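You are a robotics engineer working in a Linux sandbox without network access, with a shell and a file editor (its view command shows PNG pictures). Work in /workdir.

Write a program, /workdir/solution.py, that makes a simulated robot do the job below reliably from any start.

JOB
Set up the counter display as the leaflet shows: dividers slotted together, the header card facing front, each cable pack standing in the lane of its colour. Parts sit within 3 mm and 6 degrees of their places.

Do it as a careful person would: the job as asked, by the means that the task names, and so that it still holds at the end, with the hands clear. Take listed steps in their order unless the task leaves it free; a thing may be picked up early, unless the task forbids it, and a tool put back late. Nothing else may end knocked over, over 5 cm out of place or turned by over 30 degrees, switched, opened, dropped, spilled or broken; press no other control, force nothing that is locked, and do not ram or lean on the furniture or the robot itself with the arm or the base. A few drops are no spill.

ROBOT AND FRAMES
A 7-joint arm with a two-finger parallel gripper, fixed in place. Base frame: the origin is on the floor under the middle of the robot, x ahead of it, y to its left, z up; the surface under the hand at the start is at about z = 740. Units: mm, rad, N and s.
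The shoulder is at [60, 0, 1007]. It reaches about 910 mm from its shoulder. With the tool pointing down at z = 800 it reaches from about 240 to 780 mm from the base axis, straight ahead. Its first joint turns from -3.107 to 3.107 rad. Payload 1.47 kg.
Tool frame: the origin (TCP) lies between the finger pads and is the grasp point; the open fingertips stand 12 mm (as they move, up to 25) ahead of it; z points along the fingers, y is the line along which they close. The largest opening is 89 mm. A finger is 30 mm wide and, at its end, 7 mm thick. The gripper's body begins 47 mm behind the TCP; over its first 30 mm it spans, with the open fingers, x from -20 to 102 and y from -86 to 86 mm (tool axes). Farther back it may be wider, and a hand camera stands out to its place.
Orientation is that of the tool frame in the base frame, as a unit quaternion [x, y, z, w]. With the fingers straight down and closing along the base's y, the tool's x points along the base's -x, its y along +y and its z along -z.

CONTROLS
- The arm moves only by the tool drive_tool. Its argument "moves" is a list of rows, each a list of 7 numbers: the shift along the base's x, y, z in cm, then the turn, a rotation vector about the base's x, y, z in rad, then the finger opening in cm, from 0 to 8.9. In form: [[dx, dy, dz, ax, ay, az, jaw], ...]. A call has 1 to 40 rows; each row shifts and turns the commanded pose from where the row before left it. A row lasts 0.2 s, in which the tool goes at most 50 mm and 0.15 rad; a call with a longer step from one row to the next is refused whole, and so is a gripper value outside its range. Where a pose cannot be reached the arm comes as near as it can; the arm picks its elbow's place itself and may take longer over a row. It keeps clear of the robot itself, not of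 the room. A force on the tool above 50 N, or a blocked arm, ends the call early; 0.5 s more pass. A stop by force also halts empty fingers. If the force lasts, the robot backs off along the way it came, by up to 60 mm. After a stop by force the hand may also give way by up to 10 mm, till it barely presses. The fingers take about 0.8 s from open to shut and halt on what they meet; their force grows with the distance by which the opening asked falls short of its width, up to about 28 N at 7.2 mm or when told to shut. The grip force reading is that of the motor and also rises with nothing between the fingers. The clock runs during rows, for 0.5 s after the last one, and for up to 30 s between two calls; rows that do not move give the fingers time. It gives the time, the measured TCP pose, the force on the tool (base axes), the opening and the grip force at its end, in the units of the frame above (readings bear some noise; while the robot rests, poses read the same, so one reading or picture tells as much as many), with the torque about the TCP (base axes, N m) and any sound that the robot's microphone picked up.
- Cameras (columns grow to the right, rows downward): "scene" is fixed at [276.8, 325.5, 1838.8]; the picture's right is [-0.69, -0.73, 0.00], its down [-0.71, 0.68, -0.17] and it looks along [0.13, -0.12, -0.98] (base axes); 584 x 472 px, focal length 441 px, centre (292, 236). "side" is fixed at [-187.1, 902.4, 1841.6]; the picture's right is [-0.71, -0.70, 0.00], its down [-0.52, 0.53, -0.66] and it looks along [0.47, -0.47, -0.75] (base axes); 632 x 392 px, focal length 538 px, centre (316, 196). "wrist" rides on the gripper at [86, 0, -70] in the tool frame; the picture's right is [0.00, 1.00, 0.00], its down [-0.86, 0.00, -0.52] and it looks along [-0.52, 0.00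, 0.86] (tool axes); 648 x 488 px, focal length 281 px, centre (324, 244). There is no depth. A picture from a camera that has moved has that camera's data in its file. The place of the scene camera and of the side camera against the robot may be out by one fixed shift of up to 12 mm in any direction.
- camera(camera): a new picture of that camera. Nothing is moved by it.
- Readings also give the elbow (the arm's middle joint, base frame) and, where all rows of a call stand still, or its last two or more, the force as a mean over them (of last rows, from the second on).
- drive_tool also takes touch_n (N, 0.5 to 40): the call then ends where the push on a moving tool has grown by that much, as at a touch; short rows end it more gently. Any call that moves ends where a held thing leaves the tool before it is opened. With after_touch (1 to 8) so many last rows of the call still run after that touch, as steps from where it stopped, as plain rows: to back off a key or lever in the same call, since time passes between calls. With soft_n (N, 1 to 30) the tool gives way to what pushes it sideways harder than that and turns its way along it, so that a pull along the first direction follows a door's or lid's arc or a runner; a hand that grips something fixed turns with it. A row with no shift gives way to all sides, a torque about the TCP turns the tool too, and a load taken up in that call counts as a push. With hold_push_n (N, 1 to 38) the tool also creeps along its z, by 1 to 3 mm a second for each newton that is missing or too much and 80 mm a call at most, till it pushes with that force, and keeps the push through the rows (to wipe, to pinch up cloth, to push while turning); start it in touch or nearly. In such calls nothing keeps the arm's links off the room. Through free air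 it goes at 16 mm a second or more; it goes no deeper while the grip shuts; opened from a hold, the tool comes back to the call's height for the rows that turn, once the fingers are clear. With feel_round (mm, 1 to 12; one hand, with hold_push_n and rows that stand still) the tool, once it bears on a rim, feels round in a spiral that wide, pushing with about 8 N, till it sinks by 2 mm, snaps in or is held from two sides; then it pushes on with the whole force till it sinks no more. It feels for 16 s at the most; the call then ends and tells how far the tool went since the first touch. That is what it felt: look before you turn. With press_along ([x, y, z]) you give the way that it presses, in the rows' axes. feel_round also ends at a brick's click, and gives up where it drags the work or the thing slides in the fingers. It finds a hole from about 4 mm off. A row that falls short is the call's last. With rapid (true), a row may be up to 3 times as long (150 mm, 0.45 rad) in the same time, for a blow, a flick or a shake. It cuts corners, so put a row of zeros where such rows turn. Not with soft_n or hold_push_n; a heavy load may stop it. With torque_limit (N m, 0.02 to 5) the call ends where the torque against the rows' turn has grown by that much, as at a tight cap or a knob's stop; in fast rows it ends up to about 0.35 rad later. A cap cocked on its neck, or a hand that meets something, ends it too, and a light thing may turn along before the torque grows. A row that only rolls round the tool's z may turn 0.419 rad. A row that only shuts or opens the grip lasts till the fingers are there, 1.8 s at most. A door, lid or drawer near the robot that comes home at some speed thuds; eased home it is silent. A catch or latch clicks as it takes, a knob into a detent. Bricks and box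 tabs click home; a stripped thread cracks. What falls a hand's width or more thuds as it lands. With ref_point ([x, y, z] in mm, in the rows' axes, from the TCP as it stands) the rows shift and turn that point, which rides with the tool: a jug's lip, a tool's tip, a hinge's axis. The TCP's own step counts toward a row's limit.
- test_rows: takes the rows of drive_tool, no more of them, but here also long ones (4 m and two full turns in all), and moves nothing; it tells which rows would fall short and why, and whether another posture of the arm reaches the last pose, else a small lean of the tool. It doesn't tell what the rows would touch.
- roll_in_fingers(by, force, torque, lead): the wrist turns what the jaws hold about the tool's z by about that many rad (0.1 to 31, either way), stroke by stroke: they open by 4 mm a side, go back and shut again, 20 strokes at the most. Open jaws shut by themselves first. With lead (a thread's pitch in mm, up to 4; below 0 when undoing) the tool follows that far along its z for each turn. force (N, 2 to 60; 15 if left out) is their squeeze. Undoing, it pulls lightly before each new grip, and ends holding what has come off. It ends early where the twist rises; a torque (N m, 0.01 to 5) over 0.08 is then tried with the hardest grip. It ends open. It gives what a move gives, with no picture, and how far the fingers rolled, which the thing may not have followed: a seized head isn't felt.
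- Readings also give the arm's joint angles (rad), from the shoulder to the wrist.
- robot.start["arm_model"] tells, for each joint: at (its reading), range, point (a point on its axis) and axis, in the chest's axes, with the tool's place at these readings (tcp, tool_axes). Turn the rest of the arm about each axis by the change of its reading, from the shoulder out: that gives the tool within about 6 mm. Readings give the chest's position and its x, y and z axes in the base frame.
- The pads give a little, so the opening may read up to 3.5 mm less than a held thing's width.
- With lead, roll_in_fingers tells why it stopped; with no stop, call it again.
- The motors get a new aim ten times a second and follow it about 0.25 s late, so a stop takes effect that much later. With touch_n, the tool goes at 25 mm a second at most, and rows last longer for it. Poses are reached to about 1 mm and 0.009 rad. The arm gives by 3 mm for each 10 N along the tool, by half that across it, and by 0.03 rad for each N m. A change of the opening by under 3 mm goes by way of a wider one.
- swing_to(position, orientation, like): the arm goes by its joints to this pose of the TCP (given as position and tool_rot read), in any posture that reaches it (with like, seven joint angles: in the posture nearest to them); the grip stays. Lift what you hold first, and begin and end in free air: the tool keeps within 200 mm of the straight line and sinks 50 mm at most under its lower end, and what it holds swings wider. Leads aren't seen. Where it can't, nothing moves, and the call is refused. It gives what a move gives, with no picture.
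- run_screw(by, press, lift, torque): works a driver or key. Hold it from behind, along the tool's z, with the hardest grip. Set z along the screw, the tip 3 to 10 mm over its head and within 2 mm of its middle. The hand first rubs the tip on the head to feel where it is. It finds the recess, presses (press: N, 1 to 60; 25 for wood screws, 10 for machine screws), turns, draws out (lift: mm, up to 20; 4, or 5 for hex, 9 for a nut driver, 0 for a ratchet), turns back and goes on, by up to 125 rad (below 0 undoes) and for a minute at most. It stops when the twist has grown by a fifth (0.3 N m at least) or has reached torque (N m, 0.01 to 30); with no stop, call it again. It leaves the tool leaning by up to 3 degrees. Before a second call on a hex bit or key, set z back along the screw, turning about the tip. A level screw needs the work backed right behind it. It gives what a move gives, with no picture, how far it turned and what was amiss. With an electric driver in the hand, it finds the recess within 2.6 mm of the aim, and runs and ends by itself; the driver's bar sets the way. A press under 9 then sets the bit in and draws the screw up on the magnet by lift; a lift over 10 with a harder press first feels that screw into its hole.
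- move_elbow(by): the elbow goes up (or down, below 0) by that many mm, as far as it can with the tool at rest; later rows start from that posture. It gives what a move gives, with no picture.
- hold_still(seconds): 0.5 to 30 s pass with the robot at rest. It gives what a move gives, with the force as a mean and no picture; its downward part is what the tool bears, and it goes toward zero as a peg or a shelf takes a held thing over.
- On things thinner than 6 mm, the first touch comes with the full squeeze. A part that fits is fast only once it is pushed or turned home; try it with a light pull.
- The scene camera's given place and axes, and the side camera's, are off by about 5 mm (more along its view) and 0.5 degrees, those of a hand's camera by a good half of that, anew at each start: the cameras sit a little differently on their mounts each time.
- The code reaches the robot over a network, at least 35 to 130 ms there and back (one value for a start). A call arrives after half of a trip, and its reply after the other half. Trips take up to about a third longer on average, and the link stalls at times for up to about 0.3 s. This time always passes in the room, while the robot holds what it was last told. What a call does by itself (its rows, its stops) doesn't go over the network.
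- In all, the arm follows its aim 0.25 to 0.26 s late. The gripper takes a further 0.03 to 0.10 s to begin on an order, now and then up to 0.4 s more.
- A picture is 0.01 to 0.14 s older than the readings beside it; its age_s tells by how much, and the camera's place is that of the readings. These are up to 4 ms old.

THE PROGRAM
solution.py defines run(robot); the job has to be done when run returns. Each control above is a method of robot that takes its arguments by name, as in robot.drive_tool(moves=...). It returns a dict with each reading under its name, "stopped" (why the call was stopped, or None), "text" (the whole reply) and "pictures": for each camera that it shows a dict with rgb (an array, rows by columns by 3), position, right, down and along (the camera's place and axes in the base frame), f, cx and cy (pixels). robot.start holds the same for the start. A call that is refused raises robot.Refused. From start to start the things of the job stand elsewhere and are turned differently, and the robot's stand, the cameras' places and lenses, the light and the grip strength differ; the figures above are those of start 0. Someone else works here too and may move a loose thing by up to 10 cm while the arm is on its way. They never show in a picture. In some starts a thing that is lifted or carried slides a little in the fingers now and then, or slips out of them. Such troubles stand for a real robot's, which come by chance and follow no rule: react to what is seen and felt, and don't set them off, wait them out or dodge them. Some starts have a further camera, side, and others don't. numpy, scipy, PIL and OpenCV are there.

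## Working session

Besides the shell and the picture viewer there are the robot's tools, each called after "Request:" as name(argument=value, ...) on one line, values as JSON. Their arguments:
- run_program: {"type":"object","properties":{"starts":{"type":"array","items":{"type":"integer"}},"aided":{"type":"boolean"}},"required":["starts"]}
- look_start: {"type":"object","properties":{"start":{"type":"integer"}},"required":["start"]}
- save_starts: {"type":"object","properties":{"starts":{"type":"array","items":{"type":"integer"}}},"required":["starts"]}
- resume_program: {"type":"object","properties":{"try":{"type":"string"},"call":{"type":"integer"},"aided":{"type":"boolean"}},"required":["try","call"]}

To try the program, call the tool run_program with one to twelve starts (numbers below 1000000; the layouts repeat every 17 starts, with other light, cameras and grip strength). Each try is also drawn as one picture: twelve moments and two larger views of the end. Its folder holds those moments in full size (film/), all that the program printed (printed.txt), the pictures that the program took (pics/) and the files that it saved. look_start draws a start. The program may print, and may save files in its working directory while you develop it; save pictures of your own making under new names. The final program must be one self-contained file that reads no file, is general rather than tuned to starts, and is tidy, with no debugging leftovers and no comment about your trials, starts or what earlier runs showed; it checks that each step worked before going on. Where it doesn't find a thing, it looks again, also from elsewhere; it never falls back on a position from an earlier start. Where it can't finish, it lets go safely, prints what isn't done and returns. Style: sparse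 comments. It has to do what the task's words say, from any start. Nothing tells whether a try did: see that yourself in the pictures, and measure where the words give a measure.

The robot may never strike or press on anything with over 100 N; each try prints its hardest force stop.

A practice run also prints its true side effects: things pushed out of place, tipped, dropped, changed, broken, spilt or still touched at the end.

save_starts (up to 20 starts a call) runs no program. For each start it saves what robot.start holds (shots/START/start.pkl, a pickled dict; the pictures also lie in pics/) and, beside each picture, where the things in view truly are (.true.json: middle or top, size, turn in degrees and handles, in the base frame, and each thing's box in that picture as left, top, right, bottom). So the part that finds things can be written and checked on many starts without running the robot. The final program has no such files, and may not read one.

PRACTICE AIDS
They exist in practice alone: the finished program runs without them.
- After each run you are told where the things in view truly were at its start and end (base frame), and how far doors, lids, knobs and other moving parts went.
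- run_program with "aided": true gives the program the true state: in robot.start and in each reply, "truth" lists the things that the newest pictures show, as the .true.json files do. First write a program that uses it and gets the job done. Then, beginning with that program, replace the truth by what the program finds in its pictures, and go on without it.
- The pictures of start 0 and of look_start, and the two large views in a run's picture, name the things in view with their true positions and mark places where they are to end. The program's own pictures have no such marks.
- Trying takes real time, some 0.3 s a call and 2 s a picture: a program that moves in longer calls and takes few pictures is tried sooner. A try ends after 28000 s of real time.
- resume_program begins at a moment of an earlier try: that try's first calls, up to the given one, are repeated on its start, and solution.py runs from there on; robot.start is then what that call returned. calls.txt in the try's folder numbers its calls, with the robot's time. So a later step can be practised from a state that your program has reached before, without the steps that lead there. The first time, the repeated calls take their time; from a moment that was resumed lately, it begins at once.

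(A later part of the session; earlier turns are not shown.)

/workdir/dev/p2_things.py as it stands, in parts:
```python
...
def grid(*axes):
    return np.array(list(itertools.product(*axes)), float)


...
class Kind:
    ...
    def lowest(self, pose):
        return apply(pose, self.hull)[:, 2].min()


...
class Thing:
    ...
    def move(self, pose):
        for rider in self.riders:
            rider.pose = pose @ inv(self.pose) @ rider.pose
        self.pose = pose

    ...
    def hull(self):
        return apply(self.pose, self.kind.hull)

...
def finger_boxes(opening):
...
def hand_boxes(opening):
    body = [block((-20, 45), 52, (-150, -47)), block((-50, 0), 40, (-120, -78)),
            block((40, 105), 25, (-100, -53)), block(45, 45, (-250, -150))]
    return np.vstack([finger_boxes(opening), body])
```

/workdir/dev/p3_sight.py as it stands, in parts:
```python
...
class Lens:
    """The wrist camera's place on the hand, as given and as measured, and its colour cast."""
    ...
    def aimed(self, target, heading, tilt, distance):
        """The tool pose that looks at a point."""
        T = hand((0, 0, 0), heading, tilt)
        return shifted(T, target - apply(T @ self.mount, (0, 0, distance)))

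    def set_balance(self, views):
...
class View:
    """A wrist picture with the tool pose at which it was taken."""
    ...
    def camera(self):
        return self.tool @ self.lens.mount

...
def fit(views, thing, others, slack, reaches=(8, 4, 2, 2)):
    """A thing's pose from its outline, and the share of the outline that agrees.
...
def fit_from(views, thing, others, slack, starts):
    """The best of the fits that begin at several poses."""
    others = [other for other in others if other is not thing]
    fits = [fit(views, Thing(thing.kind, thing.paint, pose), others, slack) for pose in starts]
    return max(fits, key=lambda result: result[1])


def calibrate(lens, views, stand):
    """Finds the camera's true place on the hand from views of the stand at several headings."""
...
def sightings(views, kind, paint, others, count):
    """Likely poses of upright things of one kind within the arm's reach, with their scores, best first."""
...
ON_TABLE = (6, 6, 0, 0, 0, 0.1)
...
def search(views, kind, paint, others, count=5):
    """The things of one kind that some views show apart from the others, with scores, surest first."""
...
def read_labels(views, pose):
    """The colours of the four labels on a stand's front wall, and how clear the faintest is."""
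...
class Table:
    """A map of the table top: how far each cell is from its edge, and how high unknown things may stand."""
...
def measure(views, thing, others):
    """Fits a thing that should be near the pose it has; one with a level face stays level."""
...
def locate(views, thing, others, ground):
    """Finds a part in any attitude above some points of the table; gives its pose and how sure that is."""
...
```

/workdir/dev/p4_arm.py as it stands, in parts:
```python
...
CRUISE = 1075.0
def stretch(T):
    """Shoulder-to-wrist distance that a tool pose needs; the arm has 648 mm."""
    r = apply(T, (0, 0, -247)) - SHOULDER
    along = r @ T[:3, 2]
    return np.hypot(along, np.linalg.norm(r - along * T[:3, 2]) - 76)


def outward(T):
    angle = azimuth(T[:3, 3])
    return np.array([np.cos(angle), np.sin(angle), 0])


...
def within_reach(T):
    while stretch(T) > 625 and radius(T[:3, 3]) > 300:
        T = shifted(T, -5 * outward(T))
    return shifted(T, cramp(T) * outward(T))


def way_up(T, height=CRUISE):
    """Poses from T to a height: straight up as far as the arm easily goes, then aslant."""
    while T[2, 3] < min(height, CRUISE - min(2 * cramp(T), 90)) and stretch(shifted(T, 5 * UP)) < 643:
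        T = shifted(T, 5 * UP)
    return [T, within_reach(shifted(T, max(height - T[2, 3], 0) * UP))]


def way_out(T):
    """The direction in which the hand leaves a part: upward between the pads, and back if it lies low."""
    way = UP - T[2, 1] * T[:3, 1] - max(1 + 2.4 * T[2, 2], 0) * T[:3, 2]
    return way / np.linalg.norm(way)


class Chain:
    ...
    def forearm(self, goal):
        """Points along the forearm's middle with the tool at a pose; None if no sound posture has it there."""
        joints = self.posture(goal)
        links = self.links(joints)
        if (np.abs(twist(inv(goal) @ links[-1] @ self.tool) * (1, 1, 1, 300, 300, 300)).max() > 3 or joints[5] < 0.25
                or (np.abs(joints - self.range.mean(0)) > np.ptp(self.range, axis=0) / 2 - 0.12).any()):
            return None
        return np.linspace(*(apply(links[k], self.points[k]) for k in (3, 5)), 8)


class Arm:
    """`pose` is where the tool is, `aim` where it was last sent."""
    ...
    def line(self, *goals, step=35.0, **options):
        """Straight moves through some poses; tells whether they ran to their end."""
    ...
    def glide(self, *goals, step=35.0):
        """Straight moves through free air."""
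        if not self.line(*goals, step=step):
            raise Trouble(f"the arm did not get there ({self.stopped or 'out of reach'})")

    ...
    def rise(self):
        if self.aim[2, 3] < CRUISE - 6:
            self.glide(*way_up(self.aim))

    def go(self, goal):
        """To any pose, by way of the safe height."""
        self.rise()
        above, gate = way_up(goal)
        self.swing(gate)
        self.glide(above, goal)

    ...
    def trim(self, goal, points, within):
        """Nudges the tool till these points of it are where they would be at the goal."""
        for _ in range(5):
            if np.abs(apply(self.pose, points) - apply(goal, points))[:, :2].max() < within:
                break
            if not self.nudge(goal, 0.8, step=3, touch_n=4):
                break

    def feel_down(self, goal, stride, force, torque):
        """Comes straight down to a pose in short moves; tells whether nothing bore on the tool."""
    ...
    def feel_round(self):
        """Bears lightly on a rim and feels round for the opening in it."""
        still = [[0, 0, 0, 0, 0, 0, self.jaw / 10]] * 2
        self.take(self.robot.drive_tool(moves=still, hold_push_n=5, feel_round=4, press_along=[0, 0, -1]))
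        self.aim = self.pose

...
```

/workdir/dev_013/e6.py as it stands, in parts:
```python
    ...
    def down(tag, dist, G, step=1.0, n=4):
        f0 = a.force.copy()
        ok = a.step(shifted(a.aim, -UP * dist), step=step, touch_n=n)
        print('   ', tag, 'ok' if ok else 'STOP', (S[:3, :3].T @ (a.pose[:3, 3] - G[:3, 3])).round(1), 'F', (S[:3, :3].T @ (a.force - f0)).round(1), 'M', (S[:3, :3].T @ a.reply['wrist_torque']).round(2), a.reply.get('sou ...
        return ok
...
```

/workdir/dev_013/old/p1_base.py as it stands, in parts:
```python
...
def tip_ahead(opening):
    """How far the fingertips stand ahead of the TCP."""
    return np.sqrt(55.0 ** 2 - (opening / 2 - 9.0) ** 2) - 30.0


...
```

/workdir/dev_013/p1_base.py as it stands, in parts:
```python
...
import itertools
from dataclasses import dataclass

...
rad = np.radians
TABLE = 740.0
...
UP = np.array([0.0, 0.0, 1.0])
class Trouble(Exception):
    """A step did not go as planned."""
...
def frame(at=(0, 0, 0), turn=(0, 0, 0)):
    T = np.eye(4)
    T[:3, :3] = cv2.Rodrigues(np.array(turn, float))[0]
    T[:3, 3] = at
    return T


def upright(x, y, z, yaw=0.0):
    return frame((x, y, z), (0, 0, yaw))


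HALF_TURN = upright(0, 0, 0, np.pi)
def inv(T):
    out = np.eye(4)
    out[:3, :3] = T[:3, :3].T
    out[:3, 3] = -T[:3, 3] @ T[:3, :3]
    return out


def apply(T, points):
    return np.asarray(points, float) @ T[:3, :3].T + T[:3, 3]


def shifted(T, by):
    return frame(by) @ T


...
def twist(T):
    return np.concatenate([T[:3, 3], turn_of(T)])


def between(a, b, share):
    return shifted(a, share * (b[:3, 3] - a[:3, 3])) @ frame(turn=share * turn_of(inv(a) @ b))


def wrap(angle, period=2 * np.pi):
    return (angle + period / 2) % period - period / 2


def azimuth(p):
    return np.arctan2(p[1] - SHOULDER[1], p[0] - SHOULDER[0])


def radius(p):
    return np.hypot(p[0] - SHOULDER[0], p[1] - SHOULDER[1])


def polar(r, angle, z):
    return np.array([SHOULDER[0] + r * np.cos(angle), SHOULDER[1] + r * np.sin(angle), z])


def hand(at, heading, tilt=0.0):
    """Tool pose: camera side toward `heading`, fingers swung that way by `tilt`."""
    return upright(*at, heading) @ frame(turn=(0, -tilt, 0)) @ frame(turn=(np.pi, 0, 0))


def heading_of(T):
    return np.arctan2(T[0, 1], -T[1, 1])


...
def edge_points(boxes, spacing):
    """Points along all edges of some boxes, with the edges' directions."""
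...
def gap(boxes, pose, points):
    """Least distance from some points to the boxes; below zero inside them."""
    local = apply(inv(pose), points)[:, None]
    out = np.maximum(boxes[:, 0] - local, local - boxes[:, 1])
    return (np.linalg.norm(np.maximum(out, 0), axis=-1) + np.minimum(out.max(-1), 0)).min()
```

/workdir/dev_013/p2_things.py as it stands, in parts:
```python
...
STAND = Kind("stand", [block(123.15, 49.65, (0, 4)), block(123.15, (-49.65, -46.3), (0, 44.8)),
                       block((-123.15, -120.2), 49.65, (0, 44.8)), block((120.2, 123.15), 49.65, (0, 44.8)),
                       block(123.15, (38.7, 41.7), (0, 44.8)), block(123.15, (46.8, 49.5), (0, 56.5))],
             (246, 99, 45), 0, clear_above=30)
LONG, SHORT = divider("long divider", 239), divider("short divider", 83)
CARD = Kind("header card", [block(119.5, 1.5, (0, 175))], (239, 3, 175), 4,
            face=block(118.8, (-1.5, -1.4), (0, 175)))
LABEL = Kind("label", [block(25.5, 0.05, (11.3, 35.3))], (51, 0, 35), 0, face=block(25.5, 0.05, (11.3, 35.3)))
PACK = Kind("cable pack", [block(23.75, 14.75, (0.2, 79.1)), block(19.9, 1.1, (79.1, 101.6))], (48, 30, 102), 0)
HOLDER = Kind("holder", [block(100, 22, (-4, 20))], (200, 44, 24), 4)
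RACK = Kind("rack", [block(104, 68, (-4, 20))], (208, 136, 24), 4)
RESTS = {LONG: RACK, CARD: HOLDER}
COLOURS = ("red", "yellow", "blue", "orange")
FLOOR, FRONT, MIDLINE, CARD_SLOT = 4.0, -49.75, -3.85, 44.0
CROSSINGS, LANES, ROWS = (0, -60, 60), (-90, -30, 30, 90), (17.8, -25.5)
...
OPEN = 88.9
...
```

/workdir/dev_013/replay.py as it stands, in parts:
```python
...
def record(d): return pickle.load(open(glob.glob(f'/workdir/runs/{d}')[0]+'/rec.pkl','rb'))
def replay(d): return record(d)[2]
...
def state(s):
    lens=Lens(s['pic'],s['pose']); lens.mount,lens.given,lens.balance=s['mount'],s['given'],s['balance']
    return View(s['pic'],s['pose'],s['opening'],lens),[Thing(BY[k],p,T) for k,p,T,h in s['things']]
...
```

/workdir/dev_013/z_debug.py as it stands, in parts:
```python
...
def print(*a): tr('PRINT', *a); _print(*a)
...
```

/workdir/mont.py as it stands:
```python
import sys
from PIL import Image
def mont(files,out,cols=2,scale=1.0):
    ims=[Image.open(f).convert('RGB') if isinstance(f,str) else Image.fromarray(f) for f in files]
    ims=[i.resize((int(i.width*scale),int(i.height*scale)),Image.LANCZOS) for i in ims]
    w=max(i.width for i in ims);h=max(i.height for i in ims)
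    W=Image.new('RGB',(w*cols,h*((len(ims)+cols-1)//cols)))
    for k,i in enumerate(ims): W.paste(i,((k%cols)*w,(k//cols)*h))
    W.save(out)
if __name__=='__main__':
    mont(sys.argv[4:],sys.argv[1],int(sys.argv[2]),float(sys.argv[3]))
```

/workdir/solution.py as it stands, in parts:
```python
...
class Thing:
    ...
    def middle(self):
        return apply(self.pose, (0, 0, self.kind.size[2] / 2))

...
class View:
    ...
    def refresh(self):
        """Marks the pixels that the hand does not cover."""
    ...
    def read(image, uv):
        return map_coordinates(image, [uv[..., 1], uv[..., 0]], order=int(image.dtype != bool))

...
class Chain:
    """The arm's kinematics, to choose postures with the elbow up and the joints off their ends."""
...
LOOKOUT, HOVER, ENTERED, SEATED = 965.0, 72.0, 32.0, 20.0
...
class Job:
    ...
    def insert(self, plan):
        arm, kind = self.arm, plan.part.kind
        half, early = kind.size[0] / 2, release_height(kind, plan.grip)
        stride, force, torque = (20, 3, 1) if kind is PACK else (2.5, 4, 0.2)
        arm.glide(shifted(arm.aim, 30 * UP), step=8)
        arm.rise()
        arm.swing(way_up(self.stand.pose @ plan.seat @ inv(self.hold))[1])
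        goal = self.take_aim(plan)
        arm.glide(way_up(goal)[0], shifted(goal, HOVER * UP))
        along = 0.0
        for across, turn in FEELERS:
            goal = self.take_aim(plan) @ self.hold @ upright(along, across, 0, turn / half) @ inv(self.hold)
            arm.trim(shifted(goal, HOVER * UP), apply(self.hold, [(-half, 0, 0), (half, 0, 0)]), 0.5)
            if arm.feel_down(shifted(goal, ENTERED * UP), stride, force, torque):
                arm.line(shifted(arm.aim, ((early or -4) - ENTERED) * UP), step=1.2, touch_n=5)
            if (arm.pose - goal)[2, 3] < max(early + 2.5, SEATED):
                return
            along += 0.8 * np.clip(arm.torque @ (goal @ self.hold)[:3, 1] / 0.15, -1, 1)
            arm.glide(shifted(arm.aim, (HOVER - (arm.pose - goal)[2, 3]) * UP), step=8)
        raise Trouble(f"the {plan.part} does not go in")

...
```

```bash
cd /workdir && sed -i 's/\.max() > 3 or joints\[5\] < 0\.25$/.max() > 3/' dev/p4_arm.py && cat > dev/p5_plan.py <<'E'
# Planning: which part to take, how to hold it and which way round to set it down.

@dataclass(eq=False)
class Place:
    """Where a part is to go, in the frame of a base, and how deep the slot there is."""
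    name: str
    kind: Kind
    paint: str
    base: Thing
    seat: np.ndarray
    depth: float
    cost: float = 0.0
    part: Thing = None

    def seats(self):
        return [self.seat] if self.kind is CARD else [self.seat, self.seat @ HALF_TURN]

    def pose(self, seat):
        return self.base.pose @ seat if self.base else seat

    def holds(self, part):
        """Whether a part sits here within the job's limits, with a margin."""
        errors = [twist(inv(self.pose(seat) @ self.kind.pivot) @ part.pose @ self.kind.pivot) for seat in self.seats()]
        return self.takes(part) and any(np.linalg.norm(e[:3]) < 2.7 and np.linalg.norm(e[3:]) < rad(5) for e in errors)

    def takes(self, part):
        return (part.kind, part.paint) == (self.kind, self.paint)


@dataclass(eq=False)
class Grip:
    """A way to hold a part: the tool's pose in its frame, its width there and the openings to come and leave with."""
    tool: np.ndarray
    width: float
    jaws: tuple
    cost: float
    by_edges: bool = False


@dataclass(eq=False)
class Plan:
    place: Place
    part: Thing
    grip: Grip
    seat: np.ndarray
    early: float = 0.0

    @property
    def pick(self):
        return self.part.pose @ self.grip.tool

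    @property
    def goal(self):
        return self.place.pose(self.seat)

    @property
    def drop(self):
        return shifted(self.goal @ self.grip.tool, self.early * UP)


def plate_grip(kind, tilt):
    """Tool pose on a plate's top edge, with the pads' hold above its middle so that it hangs level."""
    depth = {LONG: 23, SHORT: 19, CARD: 30}[kind]
    T = hand((0, 0, 0), 0, tilt)
    if kind is not CARD:
        depth = min(depth * np.cos(tilt) ** 0.5, 28 - 15 * abs(np.sin(tilt)))
    touching = apply(T, grid(range(-14, 15, 2), [0], range(-35, 0, 2)))
    off = touching[touching[:, 2] < depth, 0].mean()
    return shifted(T, (-off, 0, kind.size[2] - depth)) @ frame((0, 0, -tip_ahead(3)))


def both_ways(grips):
    return grips + [replace(grip, tool=HALF_TURN @ grip.tool) for grip in grips]


def top_grips(kind):
    """Grips from above, with which a part goes into the stand: a pack by its tab, a plate by its faces."""
    if kind is PACK:
        return both_ways([
            Grip(hand((0, 0, 82 + 15 * abs(np.sin(tilt))), -np.pi / 2, tilt) @ frame((0, 0, -tip_ahead(40))),
                 40, (jaw, 46), 12 * abs(tilt - rad(-11)) + (52 - jaw) / 3)
            for tilt in rad([-11, 0, -20, 12, 24]) for jaw in (52, 46)])
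    best = rad(20 if kind is LONG else 10)
    return both_ways([Grip(plate_grip(kind, tilt), 3, (16, 10), 10 * abs(tilt - best))
                      for tilt in rad(np.arange(10, 66, 5))])


def any_grips(kind):
    """Grips from all sides, to move a part that has fallen or stands badly."""
    if kind is PACK:
        return [Grip(hand((0, 0, 50), heading, tilt) @ frame((0, 0, depth - tip_ahead(width))),
                     width, (width + room, width + 10), (10 - depth) / 3 + (14 - room) / 3)
                for heading, width in zip(rad([0, 90, 180, 270]), (30, 48, 30, 48))
                for tilt in rad(range(-165, 181, 15)) for depth in (10, 2, -5) for room in (14, 7)]
    length, _, height = kind.size
    grips = []
    for quarter, (along, across) in enumerate([(length, height), (height, length)] * 2):
        edge = kind.pivot @ frame(turn=(0, quarter * np.pi / 2, 0)) @ frame((0, 0, across / 2 - height))
        grips += [Grip(edge @ shifted(plate_grip(kind, tilt), (off, 0, 0)), 3, (16, 10), abs(off) / 15 + 2 * abs(tilt))
                  for tilt in rad(range(-60, 61, 15)) for off in np.linspace(-1, 1, 5) * (along / 2 - 14)]
    if kind is not CARD:
        grips += [Grip(frame((off, 0, height / 2), (np.pi / 2, 0, 0)) @ upright(0, 0, 1.5 - tip_ahead(height), roll),
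                       height, (height + 7, height + 8), 3 + abs(off) / 15, True)
                  for roll in (0, np.pi) for off in np.linspace(-1, 1, 5) * min(length / 2 - 15, 70)]
    return both_ways(grips)


def release_height(place, grip):
    """A short divider is let go early, before the fingers meet the long one."""
    if place.kind is not SHORT or not place.base or place.base.kind is not STAND:
        return 0.0
    points = apply(grip.tool, edge_points(finger_boxes(3)[:1], 1.0)[0])
    return max(SHORT.size[2] + 2 - points[np.abs(points[:, 0]) < 3.5, 2].min(initial=np.inf), 0)


def awkwardness(tool):
    """A cost for poses near the end of the arm's reach or leaning away from it; inf if beyond."""
    reach = max(stretch(tool), stretch(shifted(tool, 60 * UP)))
    if reach > 641 or tool[2, 2] > 0.1:
        return np.inf
    lean = max(-tool[:3, 2] @ outward(tool), 0)
    roll = abs(wrap(azimuth(tool[:3, 3]) - heading_of(tool)))
    return max(reach - 615, 0) / 12 + 6 * lean + 0.3 * roll + 4 * max(tool[2, 2] + 0.7, 0)


def crowding(tool, opening, things, table):
    """A cost for small gaps between the hand and its surroundings as it comes to a pose; inf if it hits."""
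    boxes = hand_boxes(opening)
    outer = apply(tool, np.vstack([*map(corners, boxes)]))
    rooms = [table.gap(outer)]
    steps = [way_out(tool) * back + UP * up for back, up in ((0, 0), (10, 0), (25, 0), (45, 0), (45, 25), (45, 65), (45, 110))]
    for thing in things:
        if rooms[-1] < -1:
            break
        local = apply(inv(tool), np.vstack([thing.hull - step for step in steps]))
        local = local[(np.abs(local[:, :2]) < 125).all(1) & (local[:, 2] < 45)]
        if len(local):
            rooms.append(min(gap(boxes, np.eye(4), local), thing.gap(outer)))
    return np.inf if min(rooms) < -1 else 0.15 * (np.maximum(8 - np.array(rooms), 0) ** 2).sum()


def choose(places, parts, grips, things, table, chain):
    """The best way to bring one of the parts to one of the places, or None."""
    @cache
    def picking(part, grip):
        return crowding(part.pose @ grip.tool, grip.jaws[0], things if part.kind is not PACK or grip.width != 40
                        else [thing for thing in things if thing is not part], table)

    def arm_clear(tool):
        forearm = chain.forearm(tool)
        return forearm is not None and min(table.gap(forearm), *(thing.gap(forearm) for thing in things)) > 62

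    @cache
    def reaches(part, grip):
        return arm_clear(part.pose @ grip.tool)

    options = []
    for part, grip in itertools.product(parts, grips):
        cost = grip.cost + awkwardness(part.pose @ grip.tool)
        if cost < np.inf and picking(part, grip) < np.inf:
            plans = [Plan(place, part, grip, seat, release_height(place, grip))
                     for place in places if place.takes(part) for seat in place.seats()]
            options += [(cost + picking(part, grip) + plan.place.cost + awkwardness(plan.drop), plan) for plan in plans]
    best, least = None, np.inf
    for cost, plan in sorted(options, key=lambda option: option[0]):
        if cost < least and reaches(plan.part, plan.grip):
            others = [thing for thing in things if thing is not plan.part]
            cost += crowding(plan.drop, plan.grip.jaws[1], others + [replace(plan.part, pose=plan.goal)], table)
            if cost < least and arm_clear(plan.drop):
                best, least = plan, cost
    return best


def perches(part, things, table):
    """Lists of places to set a part down for a new grip; each list is nearer to upright than the next."""
    kind, others = part.kind, [thing for thing in things if thing is not part and thing.kind is not LABEL]

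    def laid(*turn):
        T = frame(turn=turn) @ inv(kind.pivot)
        return shifted(T, -kind.lowest(T) * UP)

    def free(base, seats, depth):
        places = [Place("aside", kind, part.paint, base, seat, depth) for seat in seats]
        for place in places:
            pose = place.pose(place.seat)
            room = min(thing.gap(apply(pose, kind.hull)) for thing in others if thing is not base)
            place.cost = np.inf if room < 8 else 30 / room + (np.linalg.norm(pose[:3, 3] - part.middle) + radius(pose[:3, 3])) / 100
        return [place for place in places if place.cost < np.inf]

    def on_table(attitudes, yaws):
        spots, size = [], max(kind.size) / 2
        for spot in sorted(table.points(8, size + 25), key=lambda spot: np.linalg.norm(spot - part.middle)):
            if (330 < radius(spot) < 560 and len(spots) < 12 and all(np.linalg.norm(spot - other) > 70 for other in spots)
                    and min(thing.gap(spot[None]) for thing in others) > size + 10):
                spots.append(spot)
        return free(None, [upright(*spot, azimuth(spot) + yaw) @ T for spot in spots for yaw in yaws for T in attitudes], 0)

    def in_grooves(attitudes):
        rest = next(thing for thing in things if thing.kind is (HOLDER if kind is CARD else RACK))
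        ends = [max(rest.kind.size[0] / 2 - apply(T, kind.hull)[:, 0].max(), 0) for T in attitudes]
        return free(rest, [shifted(T, (x, y, 0)) for T, end in zip(attitudes, ends) for y in GROOVES[rest.kind]
                           for x in np.unique(np.linspace(-end, end, 5))], 20)

    flat, on_side = upright(0, 0, 0, -np.pi / 2) @ laid(np.pi / 2, 0, 0), laid(0, -np.pi / 2, 0)
    if kind is PACK:
        yield on_table([np.eye(4)], rad(range(0, 180, 30)))
        yield on_table([flat, on_side], rad([-45, 0, 45]))
    else:
        yield in_grooves([np.eye(4)])
        yield in_grooves([on_side, HALF_TURN @ on_side])
        yield on_table([flat], rad([-45, 0, 45, 90]))


def steps(stand, lanes):
    """The leaflet's steps, each a list of places."""
    def place(name, kind, paint, x, y, yaw=0.0):
        return Place(name, kind, paint, stand, upright(x, y, FLOOR, yaw), 41)

    return [[place("long divider", LONG, "white", 0, MIDLINE)],
            [place(f"short divider at {x} mm", SHORT, "white", x, MIDLINE, np.pi / 2) for x in CROSSINGS],
            [place("header card", CARD, "green", 0, CARD_SLOT)],
            *([place(f"{colour} pack, {row} row", PACK, colour, x, y) for x, colour in zip(LANES, lanes)]
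              for row, y in zip(("back", "front"), ROWS))]


E
sed -i 's/^from dataclasses import dataclass$/from dataclasses import dataclass, replace\nfrom functools import cache/' dev/p1_base.py
cat > dev/p6_job.py <<'E'
# The job.

NEEDED = [*((PACK, colour, 2) for colour in COLOURS), (CARD, "green", 1), (LONG, "white", 1), (SHORT, "white", 3)]
SWEEPS = [(540, 90, range(-50, 101, 25)), (370, -90, range(85, -66, -25)),
          (440, 90, range(-62, 114, 25)), (620, -90, range(113, -63, -25))]
LOOKOUT, ALL_ROUND = 965.0, rad([-135, -45, 45, 135])
FEELERS = [(0, 0), (0, 0), (0, 0), (1.2, 0), (-1.2, 0), (0, 1.2), (0, -1.2), (2.2, 0), (-2.2, 0), (0, 0)]


class Job:
    def __init__(self, robot):
        self.robot, self.arm = robot, Arm(robot)
        self.lens = Lens(robot.start["pictures"]["wrist"], self.arm.pose)
        self.stand = self.table = self.plan = self.hold = None
        self.things, self.lost, self.steps = [], [], []

    @property
    def places(self):
        return [place for step in self.steps for place in step]

    @property
    def loose(self):
        placed = [place.part for place in self.places]
        return [thing for thing in self.things if thing.kind in PARTS and thing not in placed]

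    def assign(self, place, part):
        self.stand.riders = [rider for rider in self.stand.riders if rider is not place.part] + [part] * bool(part)
        place.part = part

    # Looking

    def look(self):
        picture = self.robot.camera(camera="wrist")["pictures"]["wrist"]
        return View(picture, self.arm.pose, self.arm.opening, self.lens)

    def look_from(self, pose):
        self.arm.jaw = OPEN
        self.arm.go(within_reach(pose))
        return self.look()

    def sweep(self, r, turn, angles):
        return [self.look_from(self.lens.aimed(polar(r, a, TABLE), a + rad(turn), rad(25), 460)) for a in rad(angles)]

    def look_around(self, target, headings, height=LOOKOUT):
        height = max([height] + [thing.hull[:, 2].max() + 45 for thing in self.things])
        distance = (height - self.lens.aimed(target, 0, 0, 1)[2, 3]) / self.lens.mount[2, 2]
        rolls = np.clip(np.sort(wrap(azimuth(target) - headings)), -2.8, 2.8)
        return [self.look_from(self.lens.aimed(target, azimuth(target) - roll, 0, distance)) for roll in rolls]

    def take_stock(self):
        """Sweeps the table till the stand and all parts are found."""
        views = []
        for sweep in SWEEPS:
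            views += self.sweep(*sweep)
            if not self.stand:
                self.lens.set_balance(views)
                self.find_stand(views)
            if self.stand and sweep is not SWEEPS[0] and self.find_parts(views):
                self.table = Table(views, self.things)
                return
        raise Trouble("not all parts were found" if self.stand else "the stand was not found")

    def find_stand(self, views):
        """The stand is the dark box with four coloured labels; it also serves to calibrate the camera."""
        for _, box in search(views, STAND, "dark", [], 3):
            close = self.look_around(box.middle, box.front + rad([0, 90, 180, 270])) if radius(box.middle) > 280 else []
            for pose in (box.pose, box.pose @ HALF_TURN) if close else ():
                stand = replace(box, pose=pose)
                calibrate(self.lens, close, stand)
                lanes, clearness = read_labels(close, stand.pose)
                if clearness > 0.15:
                    stand.riders = [Thing(LABEL, c, stand.pose @ frame((x, FRONT, 0))) for x, c in zip(LANES, lanes)]
                    calibrate(self.lens, close + views, stand)
                    self.stand, self.things, self.steps = stand, [stand, *stand.riders], steps(stand, lanes)
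                    return
                self.lens.mount = self.lens.given

    def find_parts(self, views):
        """Adds the parts that are not known yet; tells whether all are now."""
        complete = True
        for kind, paint, count in NEEDED:
            missing = count - sum((t.kind, t.paint) == (kind, paint) for t in self.things)
            if missing:
                others = [t for t in self.things if t.kind not in (RACK, HOLDER, LABEL)]
                found = [thing for score, thing in search(views, kind, paint, others) if score > 0.16][:missing]
                self.things += found + [Thing(RESTS[kind], "wood", t.pose) for t in found if kind in RESTS]
                complete &= len(found) == missing
        return complete

    def follow_stand(self, views):
        """Keeps up with small shifts of the stand; tells whether it is still seen there."""
        pose, share = fit(views, self.stand, self.things, ON_TABLE)
        if share > 0.3:
            self.stand.move(pose)
        return share > 0.3

    def find_stand_again(self):
        old = self.stand.pose
        views = self.look_around(self.stand.middle, azimuth(old[:3, 3]) + ALL_ROUND, CRUISE)
        for sweep in SWEEPS:
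            for _, pose in [(0, old), *sightings(views, STAND, "dark", [], 4)]:
                for turn in (np.eye(4), HALF_TURN):
                    self.stand.move(pose @ turn)
                    self.stand.move(fit(views, self.stand, self.things, ON_TABLE, (14, 8))[0])
                    if read_labels(views, self.stand.pose)[1] > 0.15 and self.follow_stand(views):
                        return
            self.stand.move(old)
            views += self.sweep(*sweep)
        raise Trouble("the stand was not found again")

    def find_again(self, part, views):
        """Finds a part that has fallen or been moved: in these views or in sweeps, then from close by."""
        for sweep in SWEEPS:
            part.pose, score = locate(views, part, self.things, self.table.points(4, 0))
            if score > 0.2:
                ground = part.middle * (1, 1, 0) + grid(range(-40, 41, 8), range(-40, 41, 8), [TABLE])
                height = part.hull[:, 2].max() + 60
                close = self.look_around(part.middle, azimuth(part.middle) + ALL_ROUND, max(height, LOOKOUT))
                part.pose, score = locate(close, part, self.things, ground)
                if score > 0.4:
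                    part.checked = True
                    self.lost.remove(part)
                    self.things.append(part)
                    return
            views = views + self.sweep(*sweep)
        raise Trouble(f"the {part} was not found again")

    def lose(self, part):
        self.things.remove(part)
        self.lost.append(part)

    def review(self, spot):
        """Looks round a spot and finds again whatever is no longer where it was."""
        views = self.look_around(spot * (1, 1, 0) + TABLE * UP, azimuth(spot) + ALL_ROUND, CRUISE - 40)
        if np.linalg.norm((self.stand.middle - spot)[:2]) < 220 and not self.follow_stand(views):
            self.find_stand_again()
        for part in self.loose:
            if np.linalg.norm((part.middle - spot)[:2]) < 220:
                pose, share = measure(views, part, self.things)
                part.checked = share > 0.45
                if part.checked:
                    part.pose = pose
                else:
                    self.lose(part)
        for part in sorted(self.lost, key=lambda part: -part.kind.size[0]):
            self.find_again(part, views)

    # Handling

    def approach(self, plan):
        """Measures a standing part from close by, with the hand above it."""
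        part = plan.part
        side = -part.pose[:3, 1]
        if part.kind is not CARD and side @ outward(part.pose) > 0:
            side = -side
        aside = {PACK: 0, CARD: 60}.get(part.kind, 40)
        view = self.look_from(shifted(plan.pick, 80 * UP + aside * side))
        pose, share = measure([view], part, self.things)
        if share > 0.5:
            part.pose = pose
        elif not part.checked:
            raise Trouble(f"the {part} is not where it was")
        part.checked = False

    def grasp(self, plan):
        arm, part, grip = self.arm, plan.part, plan.grip
        way = way_out(plan.pick)
        if part.standing and plan.place.base is self.stand:
            self.approach(plan)
            arm.jaw = grip.jaws[0]
            arm.glide(shifted(plan.pick, 70 * way), shifted(plan.pick, 40 * way), step=15)
        else:
            arm.jaw = grip.jaws[0]
            arm.go(shifted(plan.pick, 45 * way))
            arm.trim(shifted(plan.pick, 45 * way), [(0, 0, 25)], 0.8)
        stop = shifted(plan.pick, 7 * way * grip.by_edges)
        if not arm.line(stop, step=5, touch_n=4):
            raise Trouble(f"the hand met something on its way to the {part}")
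        arm.trim(stop, [(0, 0, 25)], 0.8)
        if grip.by_edges:
            arm.line(shifted(arm.aim, -9 * way), step=0.6, touch_n=3)
        arm.grip(max(grip.width - 12, 0))
        if not max(0.5 * grip.width, grip.width - 5) < arm.opening < grip.width + 2:
            arm.grip(grip.jaws[0])
            raise Trouble(f"the {part} was not gripped")
        # The pads square the part up and centre it; in their plane it stays as it was.
        off = twist(inv(arm.pose) @ plan.pick) * (1, 0, not grip.by_edges, 0, not grip.by_edges, 0)
        self.plan, self.hold = plan, frame(off[:3], off[3:]) @ inv(grip.tool)

    def carry(self, goal):
        """Takes the held part above a tool pose, no higher than it needs to clear what is in the way."""
        arm, part = self.arm, self.plan.part
        arm.glide(shifted(arm.aim, 30 * UP), step=8)
        points = np.vstack([apply(self.hold, part.kind.hull), *map(corners, hand_boxes(arm.opening))])
        for level in TABLE + np.array([122, 200, 275]):
            route = arm.route(goal, points, level)
            swept = np.vstack([apply(between(a, b, share), points)
                               for a, b in zip(route[1:], route[2:]) for share in (0, 0.33, 0.67, 1)])
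            if min(self.table.gap(swept), *(t.gap(swept) for t in self.things if t is not part)) > 15:
                break
        arm.glide(*route, step=16)

    def take_aim(self, plan):
        """Sees how the part hangs and where the stand is; gives the tool pose that seats the part."""
        if plan.place.base is self.stand:
            view, part = self.look(), replace(plan.part, pose=self.arm.pose @ self.hold)
            others = [thing for thing in self.things if thing is not plan.part] + [part]
            if part.kind is PACK:
                starts = [shifted(part.pose, -slid * UP) for slid in (0, 5, 10, 15)]
                pose, share = fit_from([view], part, [], (0.7, 2, 4, 0.05, 0.01, 0.03), starts)
                if share > 0.3:
                    part.pose, self.hold = pose, inv(self.arm.pose) @ pose
            elif part.kind is not CARD:
                # A held divider lies in the tool's middle plane, so any offset seen is the camera's.
                pose, share = fit([view], part, others, (0, 0.5, 0, 0, 0, 0), (4, 2, 2))
                if share > 0.5:
                    self.lens.mount = shifted(self.lens.mount, (part.pose - pose)[:3, 3] @ self.arm.pose[:3, :3])
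            pose, share = fit([view], self.stand, others, ON_TABLE)
            if share < 0.2:
                raise Trouble("the stand is not where it was")
            self.stand.move(pose)
        return plan.goal @ inv(self.hold)

    def set_down(self, plan):
        arm, kind, base = self.arm, plan.part.kind, plan.place.base
        half, hover, entered = kind.size[0] / 2, plan.place.depth + 31, max(plan.place.depth - 9, 16 * (not base))
        stride, force, torque = (20, 3, 1) if kind is PACK else (2.5, 4, 0.2)
        ahead = -45 * self.stand.pose[:3, 1] * (kind is PACK and base is self.stand)
        self.carry(shifted(plan.goal @ inv(self.hold), ahead))
        goal = self.take_aim(plan)
        arm.glide(way_up(goal, arm.aim[2, 3])[0], shifted(goal, hover * UP), step=16)
        along = 0.0
        for across, turn in FEELERS:
            goal = self.take_aim(plan) @ self.hold @ upright(along, across, 0, turn / half) @ inv(self.hold)
            arm.trim(shifted(goal, hover * UP), apply(self.hold, [(-half, 0, 0), (half, 0, 0)]), 0.5)
            if arm.feel_down(shifted(goal, entered * UP), stride, force, torque):
                arm.line(shifted(arm.aim, ((plan.early or -4) - entered) * UP), step=1.2, touch_n=5)
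            elif base and base is not self.stand:
                arm.feel_round()
            if (arm.pose - goal)[2, 3] < max(plan.early + 2.5, 15):
                plan.part.pose = plan.goal
                return self.release()
            along += 0.8 * np.clip(arm.torque @ (goal @ self.hold)[:3, 1] / 0.15, -1, 1) * (base is self.stand)
            arm.glide(shifted(arm.aim, (hover - (arm.pose - goal)[2, 3]) * UP), step=8)
        raise Trouble(f"the {plan.part} does not go in")

    def release(self):
        jaw, self.plan = self.plan.grip.jaws[1], None
        self.arm.grip(jaw)
        self.arm.glide(shifted(self.arm.aim, 40 * way_out(self.arm.aim)), step=8)
        self.arm.rise()

    def choose(self, places, parts, grips):
        return choose(places, parts, grips, self.things, self.table, self.arm.chain)

    def set_aside(self, part):
        """Moves a part to where it can be gripped better, and as near to upright as one grip allows."""
        grips = any_grips(part.kind)
        plan = next(filter(None, (self.choose(places, [part], grips) for places in perches(part, self.things, self.table))), None)
        if plan:
            self.grasp(plan)
            self.set_down(plan)
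            self.review(part.middle)
        return bool(plan)

    def bring(self, places):
        """One move toward filling these places; parts that lie astray on the stand go first."""
        for place, part in itertools.product(places, self.loose):
            if place.holds(part):
                return self.assign(place, part)
        astray = [part for part in self.loose if self.stand.gap(part.hull) < 3 and part.hull[:, 2].min() > TABLE + 2]
        wanted = [part for part in self.loose if any(place.takes(part) for place in places)]
        for parts in (astray, wanted):
            plan = self.choose(places, [part for part in parts if part in wanted], top_grips(places[0].kind))
            if plan:
                self.grasp(plan)
                self.set_down(plan)
                return self.assign(plan.place, plan.part)
            if any(self.set_aside(part) for part in parts):
                return
        near = [part for part in self.loose if part not in wanted and min(part.gap(t.hull) for t in wanted) < 40]
        if not any(self.set_aside(part) for part in near):
            raise Trouble(f"the hand cannot get at the {wanted[0]}")

    def inspect(self, places):
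        """Looks at the parts in these places and reopens those that are off."""
        dividers = places[0].paint == "white"
        headings = self.stand.front + rad([-40, 140 if dividers else 40])
        views = self.look_around(self.stand.middle + 35 * UP, headings, LOOKOUT + 15)
        if not self.follow_stand(views):
            raise Trouble("the stand is not where it was")
        for place in places:
            part = place.part
            slack = (2, 2, 0, 0.03 * (part.kind is CARD), 0, 0.03)
            pose, share = fit(views, part, self.things, slack)
            if share < 0.5:
                starts = [shifted(part.pose, high * UP) for high in (5, 15, 25, 35)]
                raised, better = fit_from(views, part, self.things, (2, 2, 3, 0.03, 0.03, 0.03), starts)
                pose, share = (raised, better) if better > share + 0.15 else (pose, share)
            part.pose = pose
            if share < 0.25 or not place.holds(part):
                self.assign(place, None)
            if share < 0.25:
                self.lose(part)
        if self.lost:
            raise Trouble(f"the {self.lost[0]} is not in its place")

    def withdraw(self):
        """Puts back what the hand holds and lifts it clear."""
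        arm, plan = self.arm, self.plan
        if plan:
            part = plan.part
            try:
                arm.grip(arm.jaw)
                if arm.opening > arm.jaw + 1.5:
                    rest = next((t for t in self.things if t.kind in GROOVES and t.gap(part.hull) < -5), None)
                    origin = Place("back", part.kind, part.paint, rest, inv(rest.pose) @ part.pose if rest else part.pose,
                                   20 * bool(rest))
                    return self.set_down(Plan(origin, part, plan.grip, origin.seat))
            except Trouble:
                arm.line(shifted(arm.aim, (TABLE - arm.aim[2, 3]) * UP * (arm.opening > arm.jaw + 1.5)), step=4, touch_n=4)
            self.lose(part)
            self.release()
        arm.rise()

    def fill(self, steps):
        """Does the last of these steps, and what has come undone of the others."""
        shown = [place for step in steps for place in step if (place.paint == "white") == (steps[-1][0].paint == "white")]
        spot = None
        for _ in range(10):
            try:
                if spot is not None:
                    self.withdraw()
                    self.review(spot)
                spot = None
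                for step in steps:
                    for _ in range(len(step) + 6):
                        if empty := [place for place in step if not place.part]:
                            self.bring(empty)
                    if not all(place.part for place in step):
                        raise Trouble("moving the parts did not help")
                self.inspect(shown)
                if all(place.part for place in shown):
                    return
            except Trouble as why:
                print(f"Trying again: {why}.")
                spot = self.arm.pose[:3, 3]
        raise Trouble("a step would not work")


def run(robot):
    job = Job(robot)
    try:
        job.take_stock()
        for count in range(len(job.steps)):
            job.fill(job.steps[:count + 1])
    except Trouble as why:
        print(f"Stopped: {why}.")
        with suppress(Trouble):
            job.withdraw()
    undone = [place.name for place in job.places if not place.part] if job.steps else ["everything"]
    print(f"Not done: {'; '.join(undone)}." if undone else "The display is set up.")
E
sed -i 's/^from dataclasses import/from contextlib import suppress\nfrom dataclasses import/' dev/p1_base.py; python --version; cat dev/t7.py
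```

```text
Python 3.13.15
exec(open('/workdir/dev/load.py').read())
import json
LEAF=Kind('leaflet',[block(210,96*(1-z/265),(z,z+15)) for z in range(0,260,15)],(420,193,265),0)
def layout(s):
    T={}
    for f in sorted(glob.glob(f'shots/{s}/pics/*.true.json')):
        J=json.load(open(f)); J=J if isinstance(J,list) else J['things']
        for t in J:
            if not any(np.linalg.norm(np.subtract(t['centre'],o['centre']))<5 for o in T.get(t['name'],[])): T.setdefault(t['name'],[]).append(t)
    return T
if __name__=='__main__':
  for s in map(int,sys.argv[1:]):
    T=layout(s); t0=time.time()
    th=[true_thing(t) for k in T if k in KINDS for t in T[k]]; st=[t for t in th if t.kind is STAND][0]
    L=[t for t in th if t.kind is LONG][0]; Cd=[t for t in th if t.kind is CARD][0]
    th+=[Thing(RACK,'wood',L.pose),Thing(HOLDER,'wood',Cd.pose)]
    # leaflet: same place relative to the table in the logs that saw it
    lf=[Thing(LEAF,'white',upright(*t['centre'][:2],740,rad(t['yaw']))) for t in T.get('leaflet',[])]
    for f in glob.glob('runs/0*/log.pkl') if not lf else []:
        if int(f.split('start')[1].split('/')[0])%17==s and f[5:8]>='007':
            for l in pickle.load(open(f,'rb'))[0]:
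                lf=[Thing(LEAF,'white',upright(*t['centre'][:2],740,rad(t['yaw']))) for t in l['truth'] or [] if t['name']=='leaflet'] or lf
    out=f'{s:2d} n{len(th)} '; placed=[]; lmin=999
    for step in steps(COLOURS):
        todo=list(step)
        while todo:
            parts=[t for t in th if t.kind is todo[0].kind and t not in placed and t.paint in [p.paint for p in todo]]
            try: p=choose(todo,parts,st,th)
            except Trouble as e: out+=f' FAIL({e})'; todo.pop(); continue
            G0=p.part.pose@p.grip.tool; G1=st.pose@p.seat@p.grip.tool
            tilt=np.degrees(np.arcsin(p.grip.tool[:3,2]@(np.cos(heading_of(p.grip.tool)),np.sin(heading_of(p.grip.tool)),0)))
            out+=f' {str(p.part)[0]}{tilt:.0f}'+('' if p.grip.balanced else 'U')+(f'/s{max(stretch(G0),stretch(G1)):.0f}' if max(stretch(G0),stretch(G1))>620 else '')
            if lf: lmin=min(lmin,-crowding(G0,p.grip.jaw,lf,(0,30,60,100,150)))
            p.part.pose=st.pose@p.seat; placed.append(p.part); todo.remove(p.place)
    print(out,'leaf',round(lmin),round(time.time()-t0),flush=True)
```

```bash
cd /workdir && python - <<'E'
def sub(p,*pairs):
    s=open(p).read()
    for a,b in pairs:
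        assert s.count(a)==1,(p,a,s.count(a)); s=s.replace(a,b)
    open(p,'w').write(s)
open('dev/ed.py','w').write('''def sub(p,*pairs):
    p='/workdir/dev/'+p; s=open(p).read()
    for a,b in pairs:
        assert s.count(a)==1,(p,a,s.count(a)); s=s.replace(a,b)
    open(p,'w').write(s)
''')
sub('dev/p5_plan.py',
('''things if part.kind is not PACK or grip.width != 40
                        else [thing for thing in things if thing is not part], table)''','things, table)'),
('"""Where a part is to go, in the frame of a base, and how deep the slot there is."""','"""Where a part is to go: in the frame of the stand or of a rest, or, with no base, on the table."""'),
('    depth: float\n',''),
('def free(base, seats, depth):','def free(base, seats):'),('base, seat, depth) for','base, seat) for'),
('for T in attitudes], 0)','for T in attitudes])'),('np.linspace(-end, end, 5))], 20)','np.linspace(-end, end, 5))])'),
('upright(x, y, FLOOR, yaw), 41)','upright(x, y, FLOOR, yaw))'))
sub('dev/p6_job.py',
('LOOKOUT, ALL_ROUND = 965.0, rad([-135, -45, 45, 135])','LOOKOUT, ALL_ROUND = 965.0, rad([-135, -45, 45, 135])\nHOVER, ENTERED, SEATED = 72.0, 32.0, 15.0'),
('''        half, hover, entered = kind.size[0] / 2, plan.place.depth + 31, max(plan.place.depth - 9, 16 * (not base))
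''','''        half = kind.size[0] / 2
'''),
('shifted(goal, hover * UP), step=16)','shifted(goal, HOVER * UP), step=16)'),
('arm.trim(shifted(goal, hover * UP)','arm.trim(shifted(goal, HOVER * UP)'),
('''shifted(goal, entered * UP), stride, force, torque):
                arm.line(shifted(arm.aim, ((plan.early or -4) - entered) * UP), step=1.2, touch_n=5)
            elif base and base is not self.stand:
''','''shifted(goal, ENTERED * UP), stride, force, torque):
                arm.line(shifted(arm.aim, ((plan.early or -4) - ENTERED) * UP), step=1.2, touch_n=5)
            if base and base.kind in GROOVES and (arm.pose - goal)[2, 3] > SEATED:
'''),
('max(plan.early + 2.5, 15)','max(plan.early + 2.5, SEATED)'),('(hover - (arm.pose','(HOVER - (arm.pose'),
('''inv(rest.pose) @ part.pose if rest else part.pose,
                                   20 * bool(rest))''','''inv(rest.pose) @ part.pose if rest else part.pose)'''),
('''        astray = [part for part in self.loose if self.stand.gap(part.hull) < 3 and part.hull[:, 2].min() > TABLE + 2]
''','''        astray = [part for part in self.loose
                  if (np.abs(apply(inv(self.stand.pose), part.hull)[:, :2]) < (122, 48)).all(1).any()]
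'''))
E
cat > dev/z_debug.py <<'E'


import pickle, time, traceback
np.set_printoptions(precision=1, suppress=True, linewidth=200)
TR = []; LOG = []; ST = {}
DROPS = {}
def tr(*x): TR.append(f"{len(LOG)} " + ' '.join(f'{v:.2f}' if isinstance(v, float) else str(v) for v in x))
SN = {}
def snap():
    i = ST.pop('snap', 0)
    if i:
        j = ST['job']; rep = LOG[i - 1][2]
        SN[i] = dict(pic=rep['pictures']['wrist'], truth=rep.get('truth'), pose=j.arm.pose, opening=j.arm.opening, mount=j.lens.mount, given=j.lens.given, balance=j.lens.balance, things=[(t.kind.name, t.paint, j.arm.pose @ j.hold if h else t.pose.copy(), h) for t in j.things for h in [bool(j.plan) and t is j.plan.part]])
class Rec:
    def __init__(s, r): s.r, s.start, s.Refused = r, r.start, r.Refused
    def __getattr__(s, n):
        def f(**k):
            snap(); fake = False
            if n == 'drive_tool' and ST.get('drop') is not None:
                m = k['moves']
                if ST['drop'] < len(m):
                    d = ST['drop']; w = ST['job'].arm.opening / 10 + 0.5
                    k = dict(moves=m[:d] + [[*r[:6], w] for r in m[d:d + 3]]); fake = True; ST['drop'] = None
                else: ST['drop'] -= len(m)
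            try: rep = getattr(s.r, n)(**k)
            except s.r.Refused as e: LOG.append((n, k, str(e))); tr('REFUSED', str(e)[:200]); raise
            if fake:
                rep = dict(s.r.drive_tool(moves=[[0, 0, 0, 0, 0, 0, m[0][6]]])); rep['stopped'] = 'practice: the held thing left the tool'
            LOG.append((n, k, rep))
            if n == 'camera': ST['snap'] = len(LOG)
            if rep.get('truth'): ST['truth'] = rep['truth']
            if rep.get('stopped'): tr('   stop:', rep['stopped'][:60], np.array(rep['contact_force']), np.array(rep['position']))
            if 'feel_round' in k: tr('  FEEL', [l for l in rep['text'].split('\n') if 'feel' in l or 'felt' in l][:2])
            return rep
        return f
def deg6(T): t = twist(T); return np.concatenate([t[:3], np.degrees(t[3:])])
def spy(owner, name, say, before=None):
    old = owner[name] if isinstance(owner, dict) else getattr(owner, name)
    def new(*a, **k):
        if before: before(*a, **k)
        ST['d'] = ST.get('d', 0) + (name in ('fit_from', 'search', 'locate'))
        try: r = old(*a, **k)
        finally: ST['d'] -= name in ('fit_from', 'search', 'locate')
        if not ST['d'] and say: say(r, *a, **k)
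        return r
    if isinstance(owner, dict): owner[name] = new
    else: setattr(owner, name, new)
def _fit(r, views, thing, *a, **k): tr('  fit', thing, float(r[1]), deg6(inv(thing.pose) @ r[0]))
def _loc(a, goal):
    j = ST['job']; return deg6(inv(goal @ j.hold) @ a.pose @ j.hold) if j.plan else deg6(inv(goal) @ a.pose)
def _state(t):
    c = [q for q in ST.get('truth') or [] if q['name'] == str(t)]; q = min(c, key=lambda q: np.linalg.norm(q['centre'] - t.middle), default=None)
    return (t.middle, 'up', (t.pose[2, :3] * 100).round(), 'TRUE', *((q['centre'] - t.middle, q['tilt']) if q else ()))
def _tilt(T): return round(np.degrees(np.arccos(-T[2, 2])))
def _carry(j, goal):
    p = DROPS.get(j.plan.part.kind.name, 0)
    if j.plan.place.base is j.stand and ST.get('n', 0) < 4 and ST['rng'].random() < p and id(j.plan.part) not in ST:
        ST[id(j.plan.part)] = 1; ST['n'] = ST.get('n', 0) + 1; ST['drop'] = int(ST['rng'].integers(2, 30)); tr('INJECT', ST['drop'])
G = globals()
spy(G, 'fit', _fit); spy(G, 'fit_from', _fit)
spy(G, 'search', lambda r, v, kind, paint, *a: tr('search', kind.name, paint, [(round(float(s), 2), *t.middle[:2].round().astype(int).tolist()) for s, t in r]))
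spy(G, 'calibrate', lambda r, lens, v, st: tr('calib', lens.mount[:3, 3], st.pose[:3, 3], 'labels', read_labels(v[:4], st.pose)[1]))
spy(G, 'locate', lambda r, v, t, *a: tr('LOCATE', t, len(v), float(r[1]), *_state(replace(t, pose=r[0]))))
spy(G, 'choose', lambda p, pl, parts, *a: tr('PLAN', p.place.name, p.part, p.part.middle.round(), 'tilts', _tilt(p.pick), _tilt(p.drop), 'w', p.grip.width, 'to', (p.goal @ p.part.kind.pivot)[:3, 3].round(), p.goal[2, :3].round()) if p else parts and tr('NOPLAN', parts[0], len(pl), pl and pl[0].name))
spy(Arm, 'trim', lambda r, a, goal, *x: tr('  trim', _loc(a, goal)))
spy(Arm, 'feel_down', lambda r, a, goal, *x: tr('  down' if r else '  CATCH', _loc(a, goal), a.force, (a.torque * 100).round()))
spy(Job, 'grasp', lambda r, j, p: tr('  held', j.arm.opening, deg6(inv(p.pick) @ j.arm.pose)))
spy(Job, 'carry', lambda r, j, g: (ST.update(drop=None), tr('  carried', round(j.plan.part.kind.lowest(j.arm.pose @ j.hold) - TABLE))), _carry)
spy(Job, 'release', None, lambda j: tr('  seated', deg6(inv(j.plan.goal) @ j.arm.pose @ j.hold), 'w', j.arm.opening))
spy(Job, 'review', lambda r, j, s: [tr('REVIEW', t, *_state(t)) for t in j.loose if t.checked and not t.standing])
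spy(Job, 'inspect', lambda r, j, pl: [tr('INSPECT', p.name, bool(p.part), min((deg6(inv(p.pose(s) @ p.kind.pivot) @ t.pose @ p.kind.pivot) for s in p.seats()), key=lambda e: abs(e[5]))) for p, t in ST['pl']], lambda j, pl: ST.update(pl=[(p, p.part) for p in pl]))
spy(Job, '__init__', lambda r, j, *a: ST.update(job=j))
_print = print
def print(*a): tr('PRINT', *a); _print(*a)
_run = run
def run(robot):
    t0 = time.time(); ST['rng'] = np.random.default_rng(int(robot.start['pictures']['wrist']['rgb'].sum()))
    try: _run(Rec(robot))
    except BaseException: print(traceback.format_exc()[-700:])
    tr('time', time.time() - t0, time.process_time())
    open('trace.txt', 'w').write('\n'.join(TR) + '\n')
    snap(); pickle.dump((dict(robot.start), LOG, SN), open('rec.pkl', 'wb'))
E
cat > build.sh <<'E'
#!/bin/sh
# build.sh [d [drops-dict]]
cd /workdir; cat dev/p[1-9]_*.py > solution.py
[ -n "$1" ] && cat dev/z_debug.py >> solution.py
[ -n "$2" ] && echo "DROPS.update($2)" >> solution.py
python -c "import ast;ast.parse(open('solution.py').read())"; wc -l solution.py
E
cat > dev/t8.py <<'E'
"""offline planner on a recorded layout: scene(d) -> things, table, chain"""
exec(open('/workdir/dev/replay.py').read())
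def scene(d):
    start,LOG,SN=record(d); ks=sorted(SN); k1=[k for k in ks if len(SN[k]['things'])>19][0]
    v,th=state(SN[k1]); V=[state(SN[k])[0] for k in ks if k<=k1]
    for w in V: w.lens=v.lens; w.refresh()
    th[0].riders=th[1:5]
    return th,Table(V,th),Chain(start,frame(start['position'],Rotation.from_quat(start['tool_rot']).as_rotvec()))
def tilt(T): return round(np.degrees(np.arccos(-T[2,2])))
def aside(part,th,table,chain):
    for i,pl in enumerate(perches(part,th,table)):
        p=choose(pl,[part],any_grips(part.kind),th,table,chain)
        if p: part.pose=p.goal; return f' [aside{i} w{p.grip.width} {tilt(p.pick if 0 else p.drop)}]'
if __name__=='__main__':
  for d in sys.argv[1:]:
    th,table,chain=scene(d); t0=time.time(); out=d; placed=[]
    for step in steps(th[0],COLOURS):
        todo=list(step)
        while todo:
            parts=[t for t in th if t not in placed and any(p.takes(t) for p in todo)]
            p=choose(todo,parts,top_grips(todo[0].kind),th,table,chain)
            if not p:
                r=aside(parts[0],th,table,chain); out+=r or ' FAIL'
                if not r or out.count('aside')>3: todo.pop()
                continue
            out+=f' {str(p.part)[0]}{tilt(p.pick)}'; p.part.pose=p.goal; placed.append(p.part); todo.remove(p.place)
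    print(out,round(time.time()-t0),flush=True)
E
ls runs | grep -E "^01[23]"; timeout 550 python dev/t8.py 013_start28 013_start33 013_start19 012_start23
```

```text
012_start23
012_start28
012_start34
012_start37
012_start43
012_start44
012_start46
012_start49
013_start19
013_start23
013_start28
013_start33
013_start34
013_start37
013_start44
013_start49
013_start28 l35 s10 s35 s60 h10 b11 r11 o11 y11 b11 r11 o11 y11 22
013_start33 l20 s10 s20 s35 h10 b11 r11 o11 y11 b11 r11 o11 y11 22
013_start19 l15 s10 s10 s15 h10 b11 r11 o11 y11 r11 o11 y11 b20 27Traceback (most recent call last):
  File "/workdir/dev/t8.py", line 16, in <module>
    th,table,chain=scene(d); t0=time.time(); out=d; placed=[]
                   ~~~~~^^^
  File "/workdir/dev/t8.py", line 4, in scene
    start,LOG,SN=record(d); ks=sorted(SN); k1=[k for k in ks if len(SN[k]['things'])>19][0]
                                              ~~~~~~~~~~~~~~~~~~~~~~~~~~~~~~~~~~~~~~~~~~^^^
IndexError: list index out of range
```

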